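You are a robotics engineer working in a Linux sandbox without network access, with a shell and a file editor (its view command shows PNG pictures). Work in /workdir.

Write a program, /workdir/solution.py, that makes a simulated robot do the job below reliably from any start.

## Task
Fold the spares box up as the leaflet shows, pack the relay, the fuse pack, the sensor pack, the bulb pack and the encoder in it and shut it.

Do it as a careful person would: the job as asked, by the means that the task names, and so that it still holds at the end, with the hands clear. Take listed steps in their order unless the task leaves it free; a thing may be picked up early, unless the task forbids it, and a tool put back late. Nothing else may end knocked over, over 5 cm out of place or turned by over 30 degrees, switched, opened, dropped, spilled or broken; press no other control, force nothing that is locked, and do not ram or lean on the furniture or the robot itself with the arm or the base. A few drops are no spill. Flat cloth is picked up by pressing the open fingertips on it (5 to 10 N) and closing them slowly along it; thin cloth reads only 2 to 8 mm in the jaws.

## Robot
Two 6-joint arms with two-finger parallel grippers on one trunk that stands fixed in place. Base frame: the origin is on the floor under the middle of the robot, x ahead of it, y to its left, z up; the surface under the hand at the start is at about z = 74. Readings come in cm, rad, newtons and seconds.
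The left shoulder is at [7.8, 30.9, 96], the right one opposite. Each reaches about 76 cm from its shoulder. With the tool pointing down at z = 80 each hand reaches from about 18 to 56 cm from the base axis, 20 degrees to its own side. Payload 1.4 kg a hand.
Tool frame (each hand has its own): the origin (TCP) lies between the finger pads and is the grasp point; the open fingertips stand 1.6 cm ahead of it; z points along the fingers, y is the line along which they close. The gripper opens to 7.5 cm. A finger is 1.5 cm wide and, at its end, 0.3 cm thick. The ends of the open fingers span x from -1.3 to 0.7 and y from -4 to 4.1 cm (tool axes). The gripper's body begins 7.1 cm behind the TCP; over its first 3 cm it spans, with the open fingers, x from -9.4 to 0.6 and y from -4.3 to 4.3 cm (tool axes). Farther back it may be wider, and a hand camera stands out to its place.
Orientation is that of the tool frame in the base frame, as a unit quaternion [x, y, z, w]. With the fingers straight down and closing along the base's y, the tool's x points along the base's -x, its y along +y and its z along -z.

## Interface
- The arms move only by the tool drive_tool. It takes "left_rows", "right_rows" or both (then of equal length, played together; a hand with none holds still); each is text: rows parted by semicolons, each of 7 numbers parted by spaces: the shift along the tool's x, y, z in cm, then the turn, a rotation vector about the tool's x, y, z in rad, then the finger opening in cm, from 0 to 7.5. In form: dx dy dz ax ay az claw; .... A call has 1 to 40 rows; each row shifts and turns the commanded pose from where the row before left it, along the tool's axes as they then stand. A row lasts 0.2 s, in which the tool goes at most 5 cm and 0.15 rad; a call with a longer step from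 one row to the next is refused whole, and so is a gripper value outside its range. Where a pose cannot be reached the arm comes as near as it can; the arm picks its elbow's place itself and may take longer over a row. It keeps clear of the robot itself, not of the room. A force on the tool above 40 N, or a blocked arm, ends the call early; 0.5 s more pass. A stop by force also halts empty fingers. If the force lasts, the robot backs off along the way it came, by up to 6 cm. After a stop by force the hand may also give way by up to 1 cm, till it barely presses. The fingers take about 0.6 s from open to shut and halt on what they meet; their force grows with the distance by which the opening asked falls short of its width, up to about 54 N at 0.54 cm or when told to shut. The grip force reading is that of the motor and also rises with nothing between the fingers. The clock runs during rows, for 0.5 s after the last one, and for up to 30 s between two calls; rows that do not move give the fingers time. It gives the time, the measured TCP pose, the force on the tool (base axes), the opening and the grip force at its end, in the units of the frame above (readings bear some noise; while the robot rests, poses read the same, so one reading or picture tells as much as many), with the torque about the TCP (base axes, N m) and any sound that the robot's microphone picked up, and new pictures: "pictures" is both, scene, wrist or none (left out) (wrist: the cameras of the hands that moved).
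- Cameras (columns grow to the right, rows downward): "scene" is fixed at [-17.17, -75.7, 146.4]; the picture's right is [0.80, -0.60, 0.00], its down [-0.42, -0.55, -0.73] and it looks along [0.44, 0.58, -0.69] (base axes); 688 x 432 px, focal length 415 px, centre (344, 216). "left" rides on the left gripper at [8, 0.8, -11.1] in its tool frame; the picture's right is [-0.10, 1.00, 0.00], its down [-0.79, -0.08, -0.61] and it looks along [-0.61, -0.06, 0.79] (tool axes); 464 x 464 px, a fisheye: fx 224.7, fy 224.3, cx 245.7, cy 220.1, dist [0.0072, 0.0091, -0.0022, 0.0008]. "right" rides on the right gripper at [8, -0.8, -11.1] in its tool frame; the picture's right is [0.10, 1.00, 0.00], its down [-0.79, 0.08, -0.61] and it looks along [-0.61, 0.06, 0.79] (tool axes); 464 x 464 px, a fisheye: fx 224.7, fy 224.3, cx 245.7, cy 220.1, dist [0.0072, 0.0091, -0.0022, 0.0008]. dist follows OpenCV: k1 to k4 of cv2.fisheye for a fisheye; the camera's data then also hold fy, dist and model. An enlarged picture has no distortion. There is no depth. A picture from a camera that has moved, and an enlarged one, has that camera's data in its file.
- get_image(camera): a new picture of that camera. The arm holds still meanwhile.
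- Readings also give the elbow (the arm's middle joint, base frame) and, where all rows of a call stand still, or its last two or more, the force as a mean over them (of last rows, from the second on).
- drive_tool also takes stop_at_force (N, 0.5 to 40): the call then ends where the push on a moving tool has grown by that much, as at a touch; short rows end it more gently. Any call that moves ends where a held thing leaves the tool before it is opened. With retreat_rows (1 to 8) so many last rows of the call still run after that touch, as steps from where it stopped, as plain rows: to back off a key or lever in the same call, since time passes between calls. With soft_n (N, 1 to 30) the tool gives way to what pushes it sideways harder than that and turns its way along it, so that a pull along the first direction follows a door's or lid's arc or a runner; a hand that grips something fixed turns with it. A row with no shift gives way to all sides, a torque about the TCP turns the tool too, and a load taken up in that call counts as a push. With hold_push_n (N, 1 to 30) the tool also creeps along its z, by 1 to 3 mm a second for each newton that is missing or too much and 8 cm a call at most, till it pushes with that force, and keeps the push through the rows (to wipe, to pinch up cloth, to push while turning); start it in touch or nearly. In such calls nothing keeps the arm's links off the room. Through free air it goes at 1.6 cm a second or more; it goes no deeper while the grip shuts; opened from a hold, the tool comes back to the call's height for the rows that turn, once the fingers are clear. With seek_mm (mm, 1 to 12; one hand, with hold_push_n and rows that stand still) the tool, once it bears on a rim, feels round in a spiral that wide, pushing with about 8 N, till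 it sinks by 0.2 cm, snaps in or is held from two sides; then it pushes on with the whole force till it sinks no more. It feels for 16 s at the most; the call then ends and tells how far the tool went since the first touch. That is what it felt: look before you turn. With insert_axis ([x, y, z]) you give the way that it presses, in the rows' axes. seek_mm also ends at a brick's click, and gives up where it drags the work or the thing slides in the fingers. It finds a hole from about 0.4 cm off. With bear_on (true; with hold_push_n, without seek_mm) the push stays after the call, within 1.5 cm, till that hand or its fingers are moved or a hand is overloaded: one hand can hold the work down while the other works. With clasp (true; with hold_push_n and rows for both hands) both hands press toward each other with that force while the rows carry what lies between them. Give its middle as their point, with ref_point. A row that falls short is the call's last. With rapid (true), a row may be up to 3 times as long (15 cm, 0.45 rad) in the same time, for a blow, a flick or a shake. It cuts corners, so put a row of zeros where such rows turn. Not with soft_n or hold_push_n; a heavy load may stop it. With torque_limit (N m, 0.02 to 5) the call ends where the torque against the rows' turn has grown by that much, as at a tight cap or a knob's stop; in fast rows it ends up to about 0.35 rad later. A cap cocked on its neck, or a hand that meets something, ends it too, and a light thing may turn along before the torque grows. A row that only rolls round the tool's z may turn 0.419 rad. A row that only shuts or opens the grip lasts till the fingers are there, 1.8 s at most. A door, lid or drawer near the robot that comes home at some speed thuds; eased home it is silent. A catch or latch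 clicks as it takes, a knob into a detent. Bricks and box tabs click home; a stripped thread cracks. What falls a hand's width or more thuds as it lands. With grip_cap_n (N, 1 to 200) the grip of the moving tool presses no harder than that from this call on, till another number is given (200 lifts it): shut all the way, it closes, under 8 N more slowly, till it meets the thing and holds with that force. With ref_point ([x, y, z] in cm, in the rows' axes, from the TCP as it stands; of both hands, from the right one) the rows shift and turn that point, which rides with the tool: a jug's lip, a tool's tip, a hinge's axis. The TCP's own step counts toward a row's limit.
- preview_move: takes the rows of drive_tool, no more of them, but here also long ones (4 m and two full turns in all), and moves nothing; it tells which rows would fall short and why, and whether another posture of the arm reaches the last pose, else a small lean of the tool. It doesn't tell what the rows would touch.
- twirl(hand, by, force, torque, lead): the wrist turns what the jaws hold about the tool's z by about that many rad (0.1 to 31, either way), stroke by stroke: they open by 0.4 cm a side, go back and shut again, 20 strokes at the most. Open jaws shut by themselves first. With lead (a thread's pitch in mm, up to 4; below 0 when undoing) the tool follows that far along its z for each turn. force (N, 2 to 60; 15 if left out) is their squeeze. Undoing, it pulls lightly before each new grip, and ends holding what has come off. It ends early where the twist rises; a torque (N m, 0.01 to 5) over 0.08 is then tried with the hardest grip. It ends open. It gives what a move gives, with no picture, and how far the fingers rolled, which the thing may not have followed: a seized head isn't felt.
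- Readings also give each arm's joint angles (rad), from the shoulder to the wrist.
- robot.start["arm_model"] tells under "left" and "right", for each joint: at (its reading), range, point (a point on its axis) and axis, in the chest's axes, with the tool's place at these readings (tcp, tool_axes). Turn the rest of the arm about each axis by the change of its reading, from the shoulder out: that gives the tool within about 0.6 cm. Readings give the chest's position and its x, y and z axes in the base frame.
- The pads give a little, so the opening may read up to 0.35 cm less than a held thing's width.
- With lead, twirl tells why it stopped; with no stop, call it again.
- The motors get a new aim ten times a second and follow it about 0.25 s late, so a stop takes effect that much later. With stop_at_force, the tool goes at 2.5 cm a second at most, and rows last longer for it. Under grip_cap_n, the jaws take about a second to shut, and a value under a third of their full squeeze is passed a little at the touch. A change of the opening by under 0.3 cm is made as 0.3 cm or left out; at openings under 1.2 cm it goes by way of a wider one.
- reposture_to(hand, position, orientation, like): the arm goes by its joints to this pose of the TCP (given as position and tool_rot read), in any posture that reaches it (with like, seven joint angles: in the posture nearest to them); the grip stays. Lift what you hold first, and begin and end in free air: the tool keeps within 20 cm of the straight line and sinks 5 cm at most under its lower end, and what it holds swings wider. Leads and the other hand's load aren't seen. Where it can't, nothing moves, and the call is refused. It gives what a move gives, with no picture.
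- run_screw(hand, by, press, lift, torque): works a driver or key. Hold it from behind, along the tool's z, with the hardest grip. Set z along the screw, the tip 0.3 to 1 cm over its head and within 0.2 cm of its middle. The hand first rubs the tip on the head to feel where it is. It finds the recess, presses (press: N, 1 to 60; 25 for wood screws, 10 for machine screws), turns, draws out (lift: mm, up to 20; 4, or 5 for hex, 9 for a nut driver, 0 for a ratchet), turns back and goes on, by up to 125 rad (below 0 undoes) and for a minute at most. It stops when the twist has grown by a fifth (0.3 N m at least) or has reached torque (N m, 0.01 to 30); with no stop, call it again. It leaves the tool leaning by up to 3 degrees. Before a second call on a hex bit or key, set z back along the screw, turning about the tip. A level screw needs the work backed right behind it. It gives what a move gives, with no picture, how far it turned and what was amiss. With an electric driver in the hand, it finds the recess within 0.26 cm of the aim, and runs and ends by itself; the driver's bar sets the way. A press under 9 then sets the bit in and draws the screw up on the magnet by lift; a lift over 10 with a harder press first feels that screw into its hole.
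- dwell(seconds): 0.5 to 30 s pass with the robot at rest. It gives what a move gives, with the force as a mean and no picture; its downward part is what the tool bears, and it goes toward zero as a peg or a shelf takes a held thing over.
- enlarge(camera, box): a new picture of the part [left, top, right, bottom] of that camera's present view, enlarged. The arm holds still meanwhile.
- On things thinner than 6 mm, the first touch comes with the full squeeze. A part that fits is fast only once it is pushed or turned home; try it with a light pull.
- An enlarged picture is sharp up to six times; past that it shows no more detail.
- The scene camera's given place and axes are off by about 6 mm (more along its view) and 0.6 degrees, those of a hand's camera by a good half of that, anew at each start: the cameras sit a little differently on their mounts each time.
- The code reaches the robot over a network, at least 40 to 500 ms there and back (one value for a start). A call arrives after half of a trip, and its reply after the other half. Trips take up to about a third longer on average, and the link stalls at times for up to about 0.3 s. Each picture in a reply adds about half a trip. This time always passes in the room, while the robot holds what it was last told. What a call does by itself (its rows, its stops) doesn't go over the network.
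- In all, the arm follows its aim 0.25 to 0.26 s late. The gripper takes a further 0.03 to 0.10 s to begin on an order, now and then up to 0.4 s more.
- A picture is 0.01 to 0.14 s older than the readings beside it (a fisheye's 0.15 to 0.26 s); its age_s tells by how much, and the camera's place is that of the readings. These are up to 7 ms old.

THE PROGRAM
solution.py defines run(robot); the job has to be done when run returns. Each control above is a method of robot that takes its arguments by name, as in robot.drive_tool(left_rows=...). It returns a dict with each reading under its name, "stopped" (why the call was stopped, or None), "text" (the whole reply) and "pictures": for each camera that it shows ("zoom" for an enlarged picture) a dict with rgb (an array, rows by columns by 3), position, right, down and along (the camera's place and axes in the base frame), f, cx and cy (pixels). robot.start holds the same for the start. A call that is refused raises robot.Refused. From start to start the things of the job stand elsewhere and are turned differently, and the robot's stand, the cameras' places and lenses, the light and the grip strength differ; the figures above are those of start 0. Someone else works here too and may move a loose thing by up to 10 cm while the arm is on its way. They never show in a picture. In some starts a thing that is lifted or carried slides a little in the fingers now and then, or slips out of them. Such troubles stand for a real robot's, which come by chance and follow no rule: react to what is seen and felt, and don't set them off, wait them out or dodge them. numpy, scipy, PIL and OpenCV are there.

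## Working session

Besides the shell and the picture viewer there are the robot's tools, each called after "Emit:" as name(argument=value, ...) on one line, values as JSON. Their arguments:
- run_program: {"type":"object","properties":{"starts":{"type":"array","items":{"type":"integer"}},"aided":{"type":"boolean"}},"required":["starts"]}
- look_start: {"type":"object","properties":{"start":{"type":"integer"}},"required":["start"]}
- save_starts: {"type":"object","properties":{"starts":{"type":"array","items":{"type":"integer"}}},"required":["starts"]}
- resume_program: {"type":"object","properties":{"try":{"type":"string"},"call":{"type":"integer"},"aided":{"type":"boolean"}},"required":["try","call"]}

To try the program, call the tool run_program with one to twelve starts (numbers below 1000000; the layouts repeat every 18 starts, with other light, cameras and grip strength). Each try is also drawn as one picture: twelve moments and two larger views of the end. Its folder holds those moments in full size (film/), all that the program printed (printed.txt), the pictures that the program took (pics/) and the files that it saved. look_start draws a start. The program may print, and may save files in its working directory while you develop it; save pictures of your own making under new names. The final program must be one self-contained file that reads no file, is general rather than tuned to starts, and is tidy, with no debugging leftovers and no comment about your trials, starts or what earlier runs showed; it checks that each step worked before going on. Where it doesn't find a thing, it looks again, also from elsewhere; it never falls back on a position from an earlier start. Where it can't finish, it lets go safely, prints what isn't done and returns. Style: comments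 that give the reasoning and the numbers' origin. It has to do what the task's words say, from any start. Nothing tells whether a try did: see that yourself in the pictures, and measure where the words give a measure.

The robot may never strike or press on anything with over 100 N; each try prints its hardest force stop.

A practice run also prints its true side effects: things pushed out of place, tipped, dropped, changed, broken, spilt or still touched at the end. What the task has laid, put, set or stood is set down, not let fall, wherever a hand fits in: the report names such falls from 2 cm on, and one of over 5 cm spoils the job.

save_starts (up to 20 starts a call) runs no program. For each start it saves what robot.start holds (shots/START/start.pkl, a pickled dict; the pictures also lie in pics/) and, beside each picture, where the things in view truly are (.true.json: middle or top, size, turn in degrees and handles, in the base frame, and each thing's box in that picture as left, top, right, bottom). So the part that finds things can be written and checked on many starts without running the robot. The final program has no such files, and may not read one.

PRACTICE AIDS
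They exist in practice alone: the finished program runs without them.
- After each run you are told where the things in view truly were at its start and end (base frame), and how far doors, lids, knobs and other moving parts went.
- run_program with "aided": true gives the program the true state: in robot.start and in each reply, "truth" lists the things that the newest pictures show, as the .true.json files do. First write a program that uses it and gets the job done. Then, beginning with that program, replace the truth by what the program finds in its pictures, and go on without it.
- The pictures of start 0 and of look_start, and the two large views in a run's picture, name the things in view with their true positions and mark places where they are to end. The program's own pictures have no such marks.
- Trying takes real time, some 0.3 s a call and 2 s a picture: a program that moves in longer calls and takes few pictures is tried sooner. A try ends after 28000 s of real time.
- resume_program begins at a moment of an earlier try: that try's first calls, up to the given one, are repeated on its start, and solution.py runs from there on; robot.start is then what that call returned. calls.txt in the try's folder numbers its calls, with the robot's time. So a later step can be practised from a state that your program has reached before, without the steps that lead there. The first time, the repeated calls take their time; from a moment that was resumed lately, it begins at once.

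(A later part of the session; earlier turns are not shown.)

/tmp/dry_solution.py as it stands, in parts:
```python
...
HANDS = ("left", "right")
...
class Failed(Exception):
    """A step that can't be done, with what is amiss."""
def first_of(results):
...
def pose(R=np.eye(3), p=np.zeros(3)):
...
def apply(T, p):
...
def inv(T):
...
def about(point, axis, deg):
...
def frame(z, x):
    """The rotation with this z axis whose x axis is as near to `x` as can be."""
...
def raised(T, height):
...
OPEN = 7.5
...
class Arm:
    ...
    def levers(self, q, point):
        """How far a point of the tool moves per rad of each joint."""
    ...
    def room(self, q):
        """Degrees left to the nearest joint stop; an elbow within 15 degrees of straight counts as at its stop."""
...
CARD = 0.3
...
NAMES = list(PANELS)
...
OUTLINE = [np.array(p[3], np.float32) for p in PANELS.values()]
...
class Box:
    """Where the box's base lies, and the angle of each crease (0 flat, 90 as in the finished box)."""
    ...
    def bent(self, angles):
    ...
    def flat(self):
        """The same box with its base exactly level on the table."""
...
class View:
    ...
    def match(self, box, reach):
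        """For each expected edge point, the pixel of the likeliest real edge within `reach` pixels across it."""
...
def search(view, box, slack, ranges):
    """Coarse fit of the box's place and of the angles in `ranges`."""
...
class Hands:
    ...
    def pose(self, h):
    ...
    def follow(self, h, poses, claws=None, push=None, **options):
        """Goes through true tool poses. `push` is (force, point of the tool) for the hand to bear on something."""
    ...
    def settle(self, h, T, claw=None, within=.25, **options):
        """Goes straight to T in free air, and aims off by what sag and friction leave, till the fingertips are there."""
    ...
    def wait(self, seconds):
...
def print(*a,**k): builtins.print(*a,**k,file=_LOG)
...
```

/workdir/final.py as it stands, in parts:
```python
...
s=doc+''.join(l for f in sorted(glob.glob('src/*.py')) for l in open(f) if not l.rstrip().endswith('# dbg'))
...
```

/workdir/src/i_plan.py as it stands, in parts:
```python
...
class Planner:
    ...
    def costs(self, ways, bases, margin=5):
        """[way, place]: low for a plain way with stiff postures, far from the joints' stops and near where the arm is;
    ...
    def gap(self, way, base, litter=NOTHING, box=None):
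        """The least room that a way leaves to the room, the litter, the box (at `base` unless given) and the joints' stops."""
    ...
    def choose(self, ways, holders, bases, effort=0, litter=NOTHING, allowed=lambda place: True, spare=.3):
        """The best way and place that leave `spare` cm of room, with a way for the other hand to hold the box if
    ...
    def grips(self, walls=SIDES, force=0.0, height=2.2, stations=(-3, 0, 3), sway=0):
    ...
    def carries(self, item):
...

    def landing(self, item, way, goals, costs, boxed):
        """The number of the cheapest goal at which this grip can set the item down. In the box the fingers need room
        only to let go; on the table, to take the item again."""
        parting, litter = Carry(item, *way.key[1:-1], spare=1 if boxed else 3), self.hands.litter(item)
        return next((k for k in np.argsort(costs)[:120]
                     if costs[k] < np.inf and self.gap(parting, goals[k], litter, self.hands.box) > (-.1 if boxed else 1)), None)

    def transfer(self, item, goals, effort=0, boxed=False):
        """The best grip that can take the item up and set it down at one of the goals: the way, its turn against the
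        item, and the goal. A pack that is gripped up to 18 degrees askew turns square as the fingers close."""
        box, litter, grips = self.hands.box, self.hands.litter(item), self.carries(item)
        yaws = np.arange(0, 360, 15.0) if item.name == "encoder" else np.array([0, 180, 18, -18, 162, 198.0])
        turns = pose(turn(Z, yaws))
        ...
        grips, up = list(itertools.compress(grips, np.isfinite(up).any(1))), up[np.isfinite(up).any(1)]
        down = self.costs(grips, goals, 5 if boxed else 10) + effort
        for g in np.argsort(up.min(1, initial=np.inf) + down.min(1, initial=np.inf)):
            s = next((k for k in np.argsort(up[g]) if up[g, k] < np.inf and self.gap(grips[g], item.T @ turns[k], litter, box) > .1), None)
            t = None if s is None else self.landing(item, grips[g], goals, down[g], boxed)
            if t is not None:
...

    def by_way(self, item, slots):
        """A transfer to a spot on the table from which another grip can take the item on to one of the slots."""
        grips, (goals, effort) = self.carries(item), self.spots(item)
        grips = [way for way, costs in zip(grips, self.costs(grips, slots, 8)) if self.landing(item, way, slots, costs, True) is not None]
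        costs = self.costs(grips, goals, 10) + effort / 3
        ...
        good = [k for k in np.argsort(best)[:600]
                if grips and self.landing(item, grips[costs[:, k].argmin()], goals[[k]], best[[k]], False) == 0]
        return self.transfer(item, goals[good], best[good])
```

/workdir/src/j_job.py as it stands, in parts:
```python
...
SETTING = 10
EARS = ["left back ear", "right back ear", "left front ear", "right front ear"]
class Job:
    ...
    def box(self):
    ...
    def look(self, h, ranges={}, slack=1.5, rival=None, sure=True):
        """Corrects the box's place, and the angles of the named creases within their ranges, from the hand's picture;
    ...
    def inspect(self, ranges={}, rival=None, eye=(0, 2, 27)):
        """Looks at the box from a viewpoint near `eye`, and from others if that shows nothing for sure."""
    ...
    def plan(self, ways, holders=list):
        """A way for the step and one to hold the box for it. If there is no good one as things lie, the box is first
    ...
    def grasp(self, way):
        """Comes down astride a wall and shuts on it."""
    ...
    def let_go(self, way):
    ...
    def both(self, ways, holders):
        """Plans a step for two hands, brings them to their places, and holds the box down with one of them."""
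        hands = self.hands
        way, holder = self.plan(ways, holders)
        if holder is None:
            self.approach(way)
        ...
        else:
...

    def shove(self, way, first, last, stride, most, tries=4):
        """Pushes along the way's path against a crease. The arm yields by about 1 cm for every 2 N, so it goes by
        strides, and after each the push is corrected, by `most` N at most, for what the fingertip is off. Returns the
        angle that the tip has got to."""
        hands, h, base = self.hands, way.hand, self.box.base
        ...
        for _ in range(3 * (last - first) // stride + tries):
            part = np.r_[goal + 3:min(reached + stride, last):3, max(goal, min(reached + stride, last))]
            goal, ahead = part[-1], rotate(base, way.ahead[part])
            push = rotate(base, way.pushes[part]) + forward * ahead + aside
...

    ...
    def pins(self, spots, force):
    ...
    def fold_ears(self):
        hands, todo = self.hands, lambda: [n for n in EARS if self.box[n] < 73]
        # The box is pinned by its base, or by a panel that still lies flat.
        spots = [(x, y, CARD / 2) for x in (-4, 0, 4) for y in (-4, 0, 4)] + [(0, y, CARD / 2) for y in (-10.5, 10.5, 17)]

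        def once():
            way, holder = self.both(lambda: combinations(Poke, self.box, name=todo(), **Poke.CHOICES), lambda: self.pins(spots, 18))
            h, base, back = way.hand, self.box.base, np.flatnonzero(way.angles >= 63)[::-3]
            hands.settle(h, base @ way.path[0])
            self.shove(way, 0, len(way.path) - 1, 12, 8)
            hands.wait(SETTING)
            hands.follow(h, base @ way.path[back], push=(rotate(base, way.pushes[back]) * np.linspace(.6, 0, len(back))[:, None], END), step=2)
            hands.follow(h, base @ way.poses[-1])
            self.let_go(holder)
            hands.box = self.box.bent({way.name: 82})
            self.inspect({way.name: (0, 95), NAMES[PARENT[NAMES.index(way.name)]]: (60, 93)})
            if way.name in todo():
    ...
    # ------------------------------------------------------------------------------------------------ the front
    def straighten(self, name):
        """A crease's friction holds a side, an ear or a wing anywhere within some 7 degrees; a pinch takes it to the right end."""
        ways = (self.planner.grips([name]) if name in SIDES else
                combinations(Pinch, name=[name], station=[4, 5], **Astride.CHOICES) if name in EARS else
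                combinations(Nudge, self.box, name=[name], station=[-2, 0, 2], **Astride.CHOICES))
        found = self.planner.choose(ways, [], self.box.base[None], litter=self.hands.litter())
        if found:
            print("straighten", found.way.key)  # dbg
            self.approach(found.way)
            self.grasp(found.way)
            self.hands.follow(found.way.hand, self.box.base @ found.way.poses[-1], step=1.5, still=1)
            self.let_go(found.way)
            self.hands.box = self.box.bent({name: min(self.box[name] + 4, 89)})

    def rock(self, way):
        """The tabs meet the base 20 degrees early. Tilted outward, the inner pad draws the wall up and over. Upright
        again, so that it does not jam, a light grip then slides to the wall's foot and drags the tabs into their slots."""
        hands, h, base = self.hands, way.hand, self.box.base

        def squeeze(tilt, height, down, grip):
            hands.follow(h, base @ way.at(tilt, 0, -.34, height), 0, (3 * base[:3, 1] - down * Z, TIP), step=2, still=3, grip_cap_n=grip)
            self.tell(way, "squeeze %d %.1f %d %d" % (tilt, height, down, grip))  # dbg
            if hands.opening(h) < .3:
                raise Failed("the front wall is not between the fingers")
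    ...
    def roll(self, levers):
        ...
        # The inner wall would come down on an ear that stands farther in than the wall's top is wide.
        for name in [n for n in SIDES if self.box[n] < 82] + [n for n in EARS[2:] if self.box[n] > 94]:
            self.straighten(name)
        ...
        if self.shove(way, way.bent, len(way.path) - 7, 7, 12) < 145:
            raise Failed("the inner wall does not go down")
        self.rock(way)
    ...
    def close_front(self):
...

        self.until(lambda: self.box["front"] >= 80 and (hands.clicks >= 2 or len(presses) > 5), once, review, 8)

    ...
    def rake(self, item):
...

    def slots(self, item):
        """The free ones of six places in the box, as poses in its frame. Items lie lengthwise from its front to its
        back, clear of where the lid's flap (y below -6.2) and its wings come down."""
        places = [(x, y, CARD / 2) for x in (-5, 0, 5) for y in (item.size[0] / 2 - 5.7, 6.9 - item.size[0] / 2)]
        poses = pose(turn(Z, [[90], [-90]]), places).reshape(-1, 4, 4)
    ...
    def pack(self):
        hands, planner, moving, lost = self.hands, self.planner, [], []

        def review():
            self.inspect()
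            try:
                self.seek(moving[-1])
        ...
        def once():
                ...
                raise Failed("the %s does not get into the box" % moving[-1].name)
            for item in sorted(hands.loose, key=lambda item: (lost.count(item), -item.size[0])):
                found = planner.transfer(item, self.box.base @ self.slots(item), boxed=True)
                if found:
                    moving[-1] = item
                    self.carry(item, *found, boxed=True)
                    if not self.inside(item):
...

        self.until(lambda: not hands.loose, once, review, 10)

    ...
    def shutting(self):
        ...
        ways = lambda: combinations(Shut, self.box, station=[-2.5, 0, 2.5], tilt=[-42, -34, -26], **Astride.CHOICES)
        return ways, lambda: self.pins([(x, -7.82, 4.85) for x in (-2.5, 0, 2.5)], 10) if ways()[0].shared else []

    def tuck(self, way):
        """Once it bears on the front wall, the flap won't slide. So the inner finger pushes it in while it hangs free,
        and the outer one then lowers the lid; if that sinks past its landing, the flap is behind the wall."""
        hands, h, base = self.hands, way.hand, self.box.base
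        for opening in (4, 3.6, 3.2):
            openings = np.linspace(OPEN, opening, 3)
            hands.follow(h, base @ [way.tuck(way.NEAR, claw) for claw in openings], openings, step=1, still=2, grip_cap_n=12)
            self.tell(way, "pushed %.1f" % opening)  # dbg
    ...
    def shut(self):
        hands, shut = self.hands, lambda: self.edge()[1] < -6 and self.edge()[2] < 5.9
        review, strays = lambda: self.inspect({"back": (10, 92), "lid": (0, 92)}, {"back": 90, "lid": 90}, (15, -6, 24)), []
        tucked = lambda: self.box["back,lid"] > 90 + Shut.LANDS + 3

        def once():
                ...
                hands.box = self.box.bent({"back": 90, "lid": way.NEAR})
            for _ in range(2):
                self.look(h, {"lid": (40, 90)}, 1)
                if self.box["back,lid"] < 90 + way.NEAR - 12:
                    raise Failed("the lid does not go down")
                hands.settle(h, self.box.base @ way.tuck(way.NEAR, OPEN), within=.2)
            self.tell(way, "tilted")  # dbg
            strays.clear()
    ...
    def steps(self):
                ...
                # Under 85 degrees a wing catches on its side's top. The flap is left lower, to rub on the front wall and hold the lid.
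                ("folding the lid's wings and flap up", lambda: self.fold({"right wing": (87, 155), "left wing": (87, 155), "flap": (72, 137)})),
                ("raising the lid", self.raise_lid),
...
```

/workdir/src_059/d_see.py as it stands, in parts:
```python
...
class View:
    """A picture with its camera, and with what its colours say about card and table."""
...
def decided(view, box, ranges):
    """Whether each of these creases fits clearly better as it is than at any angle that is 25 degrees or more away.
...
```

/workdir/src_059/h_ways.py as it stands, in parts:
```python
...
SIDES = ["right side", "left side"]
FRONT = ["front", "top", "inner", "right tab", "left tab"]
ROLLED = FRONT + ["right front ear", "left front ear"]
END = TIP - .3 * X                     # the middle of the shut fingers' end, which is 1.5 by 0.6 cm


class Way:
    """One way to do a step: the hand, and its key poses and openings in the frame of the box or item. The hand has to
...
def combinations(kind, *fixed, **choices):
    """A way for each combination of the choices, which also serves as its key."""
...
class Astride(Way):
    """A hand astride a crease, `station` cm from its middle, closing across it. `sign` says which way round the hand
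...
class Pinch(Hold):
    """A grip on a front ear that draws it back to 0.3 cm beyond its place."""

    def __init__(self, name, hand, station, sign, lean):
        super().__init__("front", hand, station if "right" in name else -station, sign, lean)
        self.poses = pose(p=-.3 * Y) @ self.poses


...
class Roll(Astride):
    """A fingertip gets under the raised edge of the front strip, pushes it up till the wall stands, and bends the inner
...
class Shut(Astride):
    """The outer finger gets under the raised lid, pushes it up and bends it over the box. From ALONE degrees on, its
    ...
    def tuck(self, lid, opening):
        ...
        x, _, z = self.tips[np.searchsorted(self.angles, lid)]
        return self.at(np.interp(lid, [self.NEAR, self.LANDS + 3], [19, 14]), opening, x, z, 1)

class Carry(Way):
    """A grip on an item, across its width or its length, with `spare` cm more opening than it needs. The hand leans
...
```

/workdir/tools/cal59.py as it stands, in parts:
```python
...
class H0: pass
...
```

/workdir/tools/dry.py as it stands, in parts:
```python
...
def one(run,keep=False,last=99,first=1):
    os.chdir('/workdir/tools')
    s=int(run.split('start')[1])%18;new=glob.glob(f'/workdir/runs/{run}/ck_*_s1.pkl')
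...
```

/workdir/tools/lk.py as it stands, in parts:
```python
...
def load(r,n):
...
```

```bash
cd /workdir; cat > /tmp/st3.py <<'E'
import glob,re
for f in sorted(glob.glob('/workdir/runs/05[03478]_*/log.txt')+glob.glob('/workdir/runs/049_*/log.txt')):
    t=open(f).read()
    if '===== raising the front' not in t or '===== turning' not in t: continue
    e=t.split('===== turning')[1].split('===== raising the front')[0];out={}
    for part in re.split(r"\n(?=\('Poke')",e)[1:]:
        name=re.match(r"\('Poke', '([a-z ]+)'",part)[1];ab=name.replace('right ','R').replace('left ','L').replace('front ear','fe').replace('back ear','be')
        m=re.findall(r'goal (\d+) at (\d+) lag (\S+)',part);k=[i for i,l in enumerate(part.split('\n')) if 'goal' in l]
        after=[l for l in part.split('\n')[k[-1]:] if l.startswith('  look')] if k else []
        v=re.search(' '+ab+r'=(\S+)',after[0]) if after else None
        if 'fe' in ab: out[ab]='%s(%s)'%(v and v[1],m[-1][2] if m else '')
    fr=t.split('===== raising the front')[1].split('===== folding the lid')[0]
    pre=fr.split('swayed')[0];L=[l for l in pre.split('\n') if l.startswith('  look')]
    fails=[x[:9] for x in re.findall(r'FAILED the (.*)',fr.split('swayed',1)[-1])]
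    print(f.split('/')[3][:3],f.split('/')[3][9:],'R',out.get('Rfe'),'L',out.get('Lfe'),'|',*re.findall(r'fe=(\S+)',L[-1] if L else ''),'P'*pre.count("('Pinch'"),*[x.replace('inner wal','IN').replace('front wal','fw').replace('left hand','st') for x in fails])
E
python3 /tmp/st3.py | paste - - | cut -c1-200
```

```text
049 0 R 89/81(0.1) L 84/85(-0.6) | 89/90 89/90 	049 1 R 79/80(-0.0) L 79/80(-0.1) | 78/79 79/80  top does  fw st st st fw fw fw fw
049 10 R 89/87(-0.1) L 94/84(-0.1) | 89/90 89/90?  st IN	049 11 R 83/81(-0.3) L 80/80(-0.2) | 81/81 80/80  fw fw fw fw fw fw fw hands can
049 12 R 82/82(-0.2) L 81/81(-0.4) | 80/82 80/81  fw fw fw hands can box or an st hands can hands can	049 2 R 93/88(-0.3) L 84/82(-0.3) | 90/90 90/90  st IN
049 4 R 90/85(-0.6) L 85/84(-0.5) | 89/90 89/90 	049 5 R 93/88(-0.5) L 83/82(-0.4) | 90/90 90/90  st st
049 6 R 87/83(-0.0) L 82/82(-0.4) | 81/83 81/82?  fw fw	049 7 R 86/83(0.2) L 86/85(-0.5) | 90/90 90/90  fw
049 8 R 92/89(-0.6) L 81/81(-0.4) | 90/90 90/90? 	049 9 R 89/84(-0.2) L 85/85(-0.6) | 90/90 90/90  fw
050 1 R 84/85(-0.0) L 86/86(0.0) | 85/85 85/85 	050 12 R 96/92(-0.2) L 88/88(-0.3) | 91/91 87/87 
050 13 R 97/96(-0.7) L 86/86(-0.2) | 96/96 85/85  fw fw IN IN IN fw IN IN	050 14 R 85/84(0.1) L 63/64(-0.6) | 83/83 94/64  fw fw fw fw fw fw fw st
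050 15 R 96/94(0.1) L 96/94(-0.4) | 94/92 94/93  fw fw fw fw fw hands can hands can hands can	050 16 R 86/85(-0.3) L 89/89(-0.6) | 85/84 89/88  fw
050 17 R 97/90(-0.1) L 84/84(-0.2) | 94/89 84/84 	050 23 R 97/93(-0.3) L 87/87(-0.5) | 92/92 87/86 
050 27 R 96/91(-0.1) L 89/88(-0.4) | 90/91 87/88 	050 3 R 96/88(-1.4) L 81/81(-1.0) | 93/87 81/80  fw
050 6 R 95/90(-0.2) L 88/88(-0.5) | 88/90 88/88 	053 0 R 96/87(-0.3) L 90/89(-0.6) | 95/86 89/76 
053 10 R 97/93(-0.1) L 85/84(-0.2) | 92/93 85/84 	053 11 R 86/84(0.0) L 88/87(-0.4) | 84/84 88/87 
053 13 R 95/90(-0.4) L 87/86(-0.3) | 89/90 86/86 	053 14 R 85/84(-0.0) L 89/90(-0.3) | 84/84 90/90 
053 15 R 96/93(0.2) L 94/91(-0.1) | 93/89 93/91  IN	053 2 R 101/95(-0.7) L 90/88(-0.2) | 97/95 88/88  fw IN IN IN st st IN
053 23 R 96/92(-0.3) L 87/87(-0.4) | 93/92 88/86 	053 7 R 91/91(-0.2) L 87/87(-0.2) | 91/90 87/86 
053 8 R 97/93(-0.5) L 86/85(-0.1) | 94/92 85/84 	053 9 R 95/91(-0.3) L 90/90(-0.5) | 92/90 90/89  fw
054 19 R 83/83(0.0) L 84/84(0.0) | 82/82 84/73 	054 21 R 101/95(-1.6) L 92/90(-0.6) | 89/90 90/90 P
054 22 R 86/82(0.2) L 91/89(-0.2) | 81/82 89/89 	054 24 R 91/88(-0.2) L 89/88(-0.5) | 88/88 88/88  fw fw fw fw fw fw fw fw
054 25 R 97/92(-0.3) L 91/90(-0.8) | 92/91? 90/90 	054 28 R 92/90(-0.1) L 85/85(-0.2) | 87/88 84/84  fw
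054 30 R 83/84(0.0) L 85/84(0.0) | 81/83 84/84 	054 34 R 86/86(-0.1) L 90/90(-0.7) | 85/86 90/90 
054 35 R 107/100(-1.0) L 86/85(-0.3) | 89/90 86/85 P	054 41 R 98/92(-0.2) L 88/88(-0.5) | 92/91 87/88 
054 45 R 90/88(-0.4) L 90/90(-0.5) | 86/87 89/90 	057 20 R 99/94(-0.6) L 89/88(-0.3) | 94/94 88/88 
057 26 R 96/92(-0.4) L 89/88(-0.4) | 91/92 88/88 	057 29 R 95/90(-0.4) L 89/88(-0.5) | 90/90 88/88  st box or an IN
057 31 R 109/102(-1.0) L 85/85(-0.2) | 89/89 85/85 P fw front is  st front is  front is 	057 32 R 90/89(-0.0) L 90/90(-0.7) | 89/89 89/90  fw fw fw fw fw fw fw fw
057 36 R 98/92(-0.5) L 91/90(-0.6) | 92/91 91/90  fw st	057 40 R 99/94(-0.5) L 87/89(-0.4) | 94/93 85/85  front is  fw st fw front is  st front is  front is 
057 42 R 90/88(-0.2) L 88/88(-0.4) | 86/87 88/87 	057 48 R 96/93(-0.3) L 90/89(-0.6) | 92/92 89/88  front is  front is  front is  fw front is  front is  front is  front is 
057 51 R 97/94(-0.6) L 89/88(-0.4) | 93/94 89/88 	057 59 R 95/92(-0.2) L 89/88(-0.4) | 91/91 88/88 
057 63 R 97/93(-0.5) L 89/89(-0.5) | 93/92 89/89  fw	058 13 R 97/92(-0.3) L 87/87(-0.2) | 91/92 86/86  fw fw st st st fw fw fw
058 15 R 90/86(-0.4) L 79/78(0.1) | 84/86 77/77  hands can hands can hands can hands can hands can hands can hands can hands can	058 24 R 95/92(-0.2) L 89/89(-0.5) | 91/91 88/88 
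058 31 R 105/99(-0.9) L 87/86(-0.2) | 89/89 86/86 P IN st IN IN IN IN st fw	058 32 R 94/91(-0.3) L 83/83(0.0) | 93/91 82/77  st
058 40 R 98/92(-0.2) L 89/90(-0.4) | 89/88 90/89 P fw	058 48 R 94/92(-0.2) L 89/88(-0.3) | 89/92 87/87 
058 63 R 97/92(-0.4) L 89/88(-0.4) | 93/92 89/87 	
```

```bash
cd /workdir; cp -r src old/src_059b; cat > /tmp/edit60.py <<'E'
import sys;sys.path.insert(0,'/workdir/tools')
from ed import *
import os;os.chdir('/workdir')
H,I,J='/workdir/src/h_ways.py','/workdir/src/i_plan.py','/workdir/src/j_job.py'
def rep(f,a,b):
    t=open(f).read();assert t.count(a)==1,(f,a,t.count(a));open(f,'w').write(t.replace(a,b))
rep(H,'''    """A grip on a front ear that draws it back to 0.3 cm beyond its place."""

    def __init__(self, name, hand, station, sign, lean):
        super().__init__("front", hand, station if "right" in name else -station, sign, lean)
        self.poses = pose(p=-.3 * Y) @ self.poses
''','''    """A grip on an ear, higher up than any item reaches. It turns a back ear in, off the back wall; and a front ear out,
    so far that one that has stayed at 100 degrees then stays at 90, while one at 85 is not bent for good."""

    def __init__(self, box, name, hand, station, sign, lean):
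        mirror, front = np.sign(OUTLINE[NAMES.index(name)].mean(0)), "front" in name
        super().__init__("front", hand, station * mirror[0], sign, lean, height=3)
        angles = np.array([box[name], box[name], 90, 69 if front else 100])
        swings = about(np.r_[mirror * (9.65, 7.82), 0], Z, mirror.prod() * (angles - 90))
        self.poses, self.openings = swings @ pose(p=0 * Y if front else 15.64 * Y) @ self.poses[[0, 1, 2, 2]], np.array([3.8, 3.8, 0, 0])
        self.name, self.ignores = name, [name] + FRONT * front
''')
rep(H,'np.interp(lid, [self.NEAR, self.LANDS + 3], [19, 14])','np.interp(lid, [self.NEAR, self.NEAR + 3, self.LANDS + 3], [19, 15, 14])')
rep(I,'''    def landing(self, item, way, goals, costs, boxed):
        """The number of the cheapest goal at which this grip can set the item down. In the box the fingers need room
        only to let go; on the table, to take the item again."""
        parting, litter = Carry(item, *way.key[1:-1], spare=1 if boxed else 3), self.hands.litter(item)
        return next((k for k in np.argsort(costs)[:120]
                     if costs[k] < np.inf and self.gap(parting, goals[k], litter, self.hands.box) > (-.1 if boxed else 1)), None)

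    def transfer(self, item, goals, effort=0, boxed=False):''','''    def landing(self, item, way, goals, costs, into=None):
        """The number of the cheapest goal at which this grip can set the item down. If it goes `into` a box, the fingers
        need room only to let go; on the table, to take the item again."""
        parting, litter = Carry(item, *way.key[1:-1], spare=1 if into else 3), self.hands.litter(item)
        return next((k for k in np.argsort(costs)[:120]
                     if costs[k] < np.inf and self.gap(parting, goals[k], litter, into or self.hands.box) > (-.1 if into else 1)), None)

    def transfer(self, item, goals, effort=0, into=None):''')
rep(I,'5 if boxed else 10','5 if into else 10')
rep(I,'goals, down[g], boxed)','goals, down[g], into)')
rep(I,'''        grips, (goals, effort) = self.carries(item), self.spots(item)
''','''        grips, (goals, effort), box = self.carries(item), self.spots(item), self.hands.box
''')
rep(I,'slots, costs, True)','slots, costs, box)')
rep(I,'best[[k]], False)','best[[k]])')
rep(J,'''"right front ear", "left front ear"]
''','''"right front ear", "left front ear"]
# Spots to pin the box by: its base or a panel that still lies flat; and, once it is full, the top of its front wall.
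FLOOR = [(x, y, CARD / 2) for x in (-4, 0, 4) for y in (-4, 0, 4)] + [(0, y, CARD / 2) for y in (-10.5, 10.5, 17)]
LEDGE = [(x, -7.82, 4.85) for x in (-2.5, 0, 2.5)]
''')
rep(J,'''        """Plans a step for two hands, brings them to their places, and holds the box down with one of them."""
        hands = self.hands
        way, holder = self.plan(ways, holders)
''','''        return self.engage(*self.plan(ways, holders))

    def engage(self, way, holder):
        """Brings the hands to their places for a step, and holds the box down with one of them if there is a holder."""
        hands = self.hands
''')
rep(J,'most, tries=4):','most, tries=4, ease=0):')
rep(J,'''by `most` N at most, for what the fingertip is off. Returns the
        angle that the tip has got to."""''','''by `most` N at most, for what the fingertip is off. A short
        last stride, of `ease` poses, keeps it from overshooting. Returns the angle that the tip has got to."""''')
rep(J,'''            part = np.r_[goal + 3:min(reached + stride, last):3, max(goal, min(reached + stride, last))]
''','''            end = min(reached + stride, last - ease * (goal < last - ease))
            part = np.r_[goal + 3:end:3, max(goal, end)]
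''')
rep(J,'''        # The box is pinned by its base, or by a panel that still lies flat.
        spots = [(x, y, CARD / 2) for x in (-4, 0, 4) for y in (-4, 0, 4)] + [(0, y, CARD / 2) for y in (-10.5, 10.5, 17)]
''','')
rep(J,'self.pins(spots, 18))','self.pins(FLOOR, 18))')
rep(J,'''            self.shove(way, 0, len(way.path) - 1, 12, 8)
            hands.wait(SETTING)
            hands.follow(h, base @ way.path[back]''','''            self.shove(way, 0, len(way.path) - 1, 12, 8, ease=4 * ("front" in way.name))
            hands.wait(SETTING)
            hands.follow(h, base @ way.path[back]''')
t=open(J).read();a=t.index('    def straighten');b=t.index('    def rock')
open(J,'w').write(t[:a]+'''    def straighten(self, name):
        """A crease's friction holds a side or a wing anywhere within some 7 degrees; a pinch takes it to the right end.
        An ear has to go farther, and would drag the box along, so that is held if the other hand has room."""
        holders = [[]]
        if name in EARS:
            ways = combinations(Pinch, self.box, name=[name], station=[5, 6], **Astride.CHOICES)
            holders.insert(0, self.pins(FLOOR, 14) if "front" in name else self.pins(LEDGE, 10))
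        else:
            ways = self.planner.grips([name]) if name in SIDES else combinations(Nudge, self.box, name=[name], station=[-2, 0, 2], **Astride.CHOICES)
        found = first_of(self.planner.choose(ways, some, self.box.base[None], litter=self.hands.litter()) for some in holders)
        if found:
            print("straighten", found.way.key, found.holder and found.holder.key)  # dbg
            try:
                way, holder = self.engage(found.way, found.holder)
                self.grasp(way)
                self.hands.follow(way.hand, self.box.base @ way.poses[-1], step=1.5, still=1)
                self.tell(way, "pinched")  # dbg
                for grip in (way, holder) if holder else (way,):
                    self.let_go(grip)
            finally:                       # one try is all that it is worth, as the next step may well work without it
                self.hands.box = self.box.bent({name: 89 if name in EARS else min(self.box[name] + 4, 89)})

'''+t[b:])
rep(J,'if self.box[n] > 94]','if self.box[n] > 93]')
rep(J,'''            raise Failed("the inner wall does not go down")''','''            if levers[0] == Roll.FAR:      # the raised wall hides the ears, so for every third try both are taken to stand too far in
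                hands.box = self.box.bent(dict.fromkeys(EARS[2:], 97))
            raise Failed("the inner wall does not go down")''')
rep(J,'len(presses) > 5), once, review, 8)','len(presses) > 5), once, review, 9)')
rep(J,'''    def slots(self, item):
        """The free ones of six places in the box, as poses in its frame. Items lie lengthwise from its front to its
        back, clear of where the lid's flap (y below -6.2) and its wings come down."""
        places = [(x, y, CARD / 2) for x in (-5, 0, 5) for y in (item.size[0] / 2 - 5.7, 6.9 - item.size[0] / 2)]''',
'''    def slots(self, item, rear=6.9):
        """The free ones of six places in the box, as poses in its frame. Items lie lengthwise from its front to y = `rear`,
        clear of the back ears (y over 7.6) and of where the lid's flap (y below -6.2) and its wings come down."""
        places = [(x, y, CARD / 2) for x in (-5, 0, 5) for y in (item.size[0] / 2 - 5.7, rear - item.size[0] / 2)]''')
rep(J,'''        hands, planner, moving, lost = self.hands, self.planner, [], []

        def review():
            self.inspect()
''','''        hands, planner, moving, lost, missed = self.hands, self.planner, [], [], Counter()

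        def review():
            missed[moving[-1]] += 1
            self.inspect()
''')
rep(J,'''            for item in sorted(hands.loose, key=lambda item: (lost.count(item), -item.size[0])):
                found = planner.transfer(item, self.box.base @ self.slots(item), boxed=True)
                if found:
                    moving[-1] = item
''','''            # A back ear that is brushed outward locks the back wall, so where they can, item and fingers keep 1 cm more from the ears.
            rooms = [(5.9, self.box.bent(dict.fromkeys(EARS[:2], 104))), (6.9, self.box)]
            for item in sorted(hands.loose, key=lambda item: (lost.count(item), -item.size[0])):
                found = first_of(planner.transfer(item, box.base @ self.slots(item, rear), into=box) for rear, box in rooms)
                if found:
                    moving[-1] = item
                    if missed[item] > 2:       # its place may be the trouble, as right beside the robot's body
                        missed[item] = -1
                        return self.rake(item)
''')
rep(J,'not hands.loose, once, review, 10)','not hands.loose, once, review, 13)')
rep(J,'self.pins([(x, -7.82, 4.85) for x in (-2.5, 0, 2.5)], 10)','self.pins(LEDGE, 10)')
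rep(J,'''    def tuck(self, way):
        """Once it bears on the front wall, the flap won't slide. So the inner finger pushes it in while it hangs free,
        and the outer one then lowers the lid; if that sinks past its landing, the flap is behind the wall."""
        hands, h, base = self.hands, way.hand, self.box.base
        for opening in (4, 3.6, 3.2):
            openings = np.linspace(OPEN, opening, 3)
            hands.follow(h, base @ [way.tuck(way.NEAR, claw) for claw in openings]''','''    def poise(self, way, lid):
        """Holds the lid at this angle with the inner finger before the flap. That leaves it under 1 cm, so it goes by pictures."""
        for _ in range(2):
            self.look(way.hand, {"lid": (40, 90)}, 1)
            if self.box["back,lid"] < 90 + way.NEAR - 12:
                raise Failed("the lid does not go down")
            self.hands.settle(way.hand, self.box.base @ way.tuck(lid, OPEN), within=.2)

    def tuck(self, way):
        """Once it bears on the front wall, the flap won't slide. So the inner finger pushes it in while it hangs free,
        and the outer one then lowers the lid; if that sinks past its landing, the flap is behind the wall. A flap
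        that stands far out butts on the pad and shoves the box instead; with the lid a little lower, it slides off."""
        hands, h = self.hands, way.hand
        for tried, (lid, opening) in enumerate([(way.NEAR, 4), (way.NEAR + 3, 3.6), (way.NEAR, 3.2)]):
            if tried:
                self.poise(way, lid)
            base, openings = self.box.base, np.linspace(OPEN, opening, 3)
            hands.follow(h, base @ [way.tuck(lid, claw) for claw in openings]''')
rep(J,'''            for _ in range(2):
                self.look(h, {"lid": (40, 90)}, 1)
                if self.box["back,lid"] < 90 + way.NEAR - 12:
                    raise Failed("the lid does not go down")
                hands.settle(h, self.box.base @ way.tuck(way.NEAR, OPEN), within=.2)
''','''            self.poise(way, way.NEAR)
''')
rep(J,'''        review, strays = lambda: self.inspect({"back": (10, 92), "lid": (0, 92)}, {"back": 90, "lid": 90}, (15, -6, 24)), []
        tucked = lambda: self.box["back,lid"] > 90 + Shut.LANDS + 3
''','''        review = lambda: self.inspect({"back": (0, 92), "lid": (0, 92)}, {"back": 90, "lid": 90}, (15, -6, 24))
        tucked = lambda: self.box["back,lid"] > 90 + Shut.LANDS + 3
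        # A back ear that has been brushed outward wedges on the back wall, at about 78 degrees, and locks it.
        self.inspect(dict.fromkeys(EARS[:2], (72, 98)))
        strays = [name for name in EARS[:2] if self.box[name] < 84]
''')
rep(J,'''                self.let_go(holder)
                hands.follow(holder.hand, self.box.base @ holder.poses[0] @ pose(p=-6 * Z), step=3)
''','''                # The flap's edge hangs right over the holder, so that backs out along its own length before it rises.
                away = raised(holder.poses[[1, 1, 1, 0]], np.array([0, 3, 3, 0])) @ pose(p=np.outer([0, 0, -6, -6], Z))
                hands.follow(holder.hand, self.box.base @ away, step=3)
''')
rep(J,'"flap": (72, 137)','"flap": (74, 140)')
E
python3 /tmp/edit60.py; grep -n "def raised" -A4 src/*.py; grep -n "def about" -A4 src/*.py; grep -n "def first_of" -A3 src/*.py; sed -n '/^def swung/,/^def search/p;/^def decided/,/^def /p' src/d_see.py
for f in runs/05[3478]_*/log.txt; do sed -n '/===== shutting/,$p' $f | grep -c "look.*BAD" | tr '\n' ' '; done; echo
cat > /tmp/earfit.py <<'E'
import sys;sys.path.insert(0,'/workdir/tools')
from cal59 import *
import re
def go(f,sure=True):
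    d=pickle.load(open(f,'rb'));job=object.__new__(Job);job.hands=H0();job.hands.box=Box(d['base'],d['angles'])
    b=d['balls'];v=View(d['pic'],d['T'],np.vstack([c for c,_ in b]),np.concatenate([r+(.5 if h==d['h'] else 2) for h,(_,r) in zip(HANDS,b)]))
    job.hands.picture=lambda h:v;R=dict.fromkeys(EARS[:2],(72,98))
    ok=job.look(d['h'],R,3,None,False)
    print(f.split('/')[3],f[-7:-4],apply(inv(d['base']),d['T'][:3,3]).round(),bool(ok),bool(decided(v,job.box,R)),['%.0f/%.0f'%(job.box[n],d['truth'][n]) for n in EARS[:2]],flush=True)
L=[]
for f in sorted(glob.glob('/workdir/runs/05[0347]_*/log.txt')):
    t=open(f).read()
    if '===== shutting' not in t: continue
    for n in re.findall(r'FAILED.*\n(?:   \[.*\n)*  look\[(\d+)',t.split('===== packing')[1].split('===== shutting')[0])[-1:]: L.append(os.path.dirname(f)+'/look_%03d.pkl'%int(n))
for f in L[:14]+['/workdir/runs/%s/look_%d.pkl'%x for x in (('053_start15',752),('053_start15',782),('053_start15',794),('054_start34',651),('050_start16',807))]: go(f)
E
export OMP_NUM_THREADS=1 OPENBLAS_NUM_THREADS=1; cd tools; time python3 /tmp/earfit.py
```

```text
src/a_geom.py:103:def raised(T, height):
src/a_geom.py-104-    return pose(p=height * Z) @ T
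src/a_geom.py-105-
src/a_geom.py-106-
src/a_geom.py-107-def heading(T):
src/a_geom.py:87:def about(point, axis, deg):
src/a_geom.py-88-    return placed(turn(axis, deg), point, point)
src/a_geom.py-89-
src/a_geom.py-90-
src/a_geom.py-91-def blend(A, B, t):
src/a_geom.py:25:def first_of(results):
src/a_geom.py-26-    return next(filter(None, results), None)
src/a_geom.py-27-
src/a_geom.py-28-
def swung(view, box, ranges, step):
    """The box with each of the creases, in turn, at the angle in its range that fits best, or at the nearest of those
    that fit alike. A key of `ranges` may name several creases, parted by commas, that bend alike."""
    for names, (low, high) in ranges.items():
        tries = [box.bent(dict.fromkeys(names.split(","), a)) for a in np.linspace(low, high, int((high - low) / step) + 2)]
        box = max(tries, key=lambda b: view.agreement(b, True) - .4 * abs(b[names] - box[names]))
    return box


def decided(view, box, ranges):
def decided(view, box, ranges):
    """Whether each of these creases fits clearly better as it is than at any angle that is 25 degrees or more away.
    """Whether each of these creases fits clearly better as it is than at any angle that is 25 degrees or more away.
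    One that is hidden or seen edge-on fits alike at many; 60 is what a strip of card 8 pixels square counts for."""
    One that is hidden or seen edge-on fits alike at many; 60 is what a strip of card 8 pixels square counts for."""
    others = [box.bent(dict.fromkeys(names.split(","), a)) for names, ends in ranges.items()
    others = [box.bent(dict.fromkeys(names.split(","), a)) for names, ends in ranges.items()
              for a in np.linspace(*ends, 14) if abs(a * len(names.split(",")) - box[names]) > 25]
              for a in np.linspace(*ends, 14) if abs(a * len(names.split(",")) - box[names]) > 25]
    return view.agreement(box, True) > 60 + max((view.agreement(other, True) for other in others), default=-np.inf)
    return view.agreement(box, True) > 60 + max((view.agreement(other, True) for other in others), default=-np.inf)




def search(view, box, slack, ranges):
def search(view, box, slack, ranges):
0 0 0 0 0 0 0 1 0 1 0 0 0 0 0 0 0 0 0 0 0 0 1 0 0 0 0 0 0 0 0 0 0 0 0 0 0 0 0 0 0 0 0 0 
050_start12 521 [-0.  4. 27.] True True ['89/90', '93/87']
050_start16 723 [-1.  4. 28.] True True ['96/91', '95/90']
050_start3 643 [ 4. -2. 22.] True True ['83/90', '78/82']
053_start10 610 [ 0.  1. 25.] True True ['87/88', '83/85']
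053_start11 707 [-1.  5. 27.] True True ['85/90', '81/86']
053_start13 665 [-0.  5. 28.] True True ['84/89', '93/90']
053_start15 681 [ 9.  1. 33.] True True ['94/91', '101/90']
053_start23 611 [-1.  4. 28.] True True ['94/92', '85/90']
053_start9 663 [ 2.  3. 26.] True True ['89/90', '83/86']
054_start28 723 [-1.  4. 29.] True True ['87/88', '95/86']
054_start41 591 [-2.  3. 29.] True True ['89/93', '87/93']
057_start51 667 [-1.  5. 28.] True True ['87/88', '97/89']
053_start15 752 [ 5.  4. 21.] True True ['80/80', '78/78']
053_start15 782 [-0.  5. 21.] True True ['80/80', '79/78']
053_start15 794 [ 13. -10.  21.] True True ['80/80', '79/78']
054_start34 651 [ 10. -17.  20.] True True ['88/78', '85/86']
050_start16 807 [ -5. -18.  15.] True True ['92/83', '96/90']
Traceback (most recent call last):
  File "/tmp/edit60.py", line 46, in <module>
    rep(J,'''"right front ear", "left front ear"]
    ~~~^^^^^^^^^^^^^^^^^^^^^^^^^^^^^^^^^^^^^^^^^^
    ''','''"right front ear", "left front ear"]
    ^^^^^^^^^^^^^^^^^^^^^^^^^^^^^^^^^^^^^^^^^^^
    ...<2 lines>...
    LEDGE = [(x, -7.82, 4.85) for x in (-2.5, 0, 2.5)]
    ^^^^^^^^^^^^^^^^^^^^^^^^^^^^^^^^^^^^^^^^^^^^^^^^^^
    ''')
    ^^^^
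  File "/tmp/edit60.py", line 6, in rep
    t=open(f).read();assert t.count(a)==1,(f,a,t.count(a));open(f,'w').write(t.replace(a,b))
                            ^^^^^^^^^^^^^
AssertionError: ('/workdir/src/j_job.py', '"right front ear", "left front ear"]\n', 0)

real	0m30.191s
user	0m21.760s
sys	0m1.036s
```

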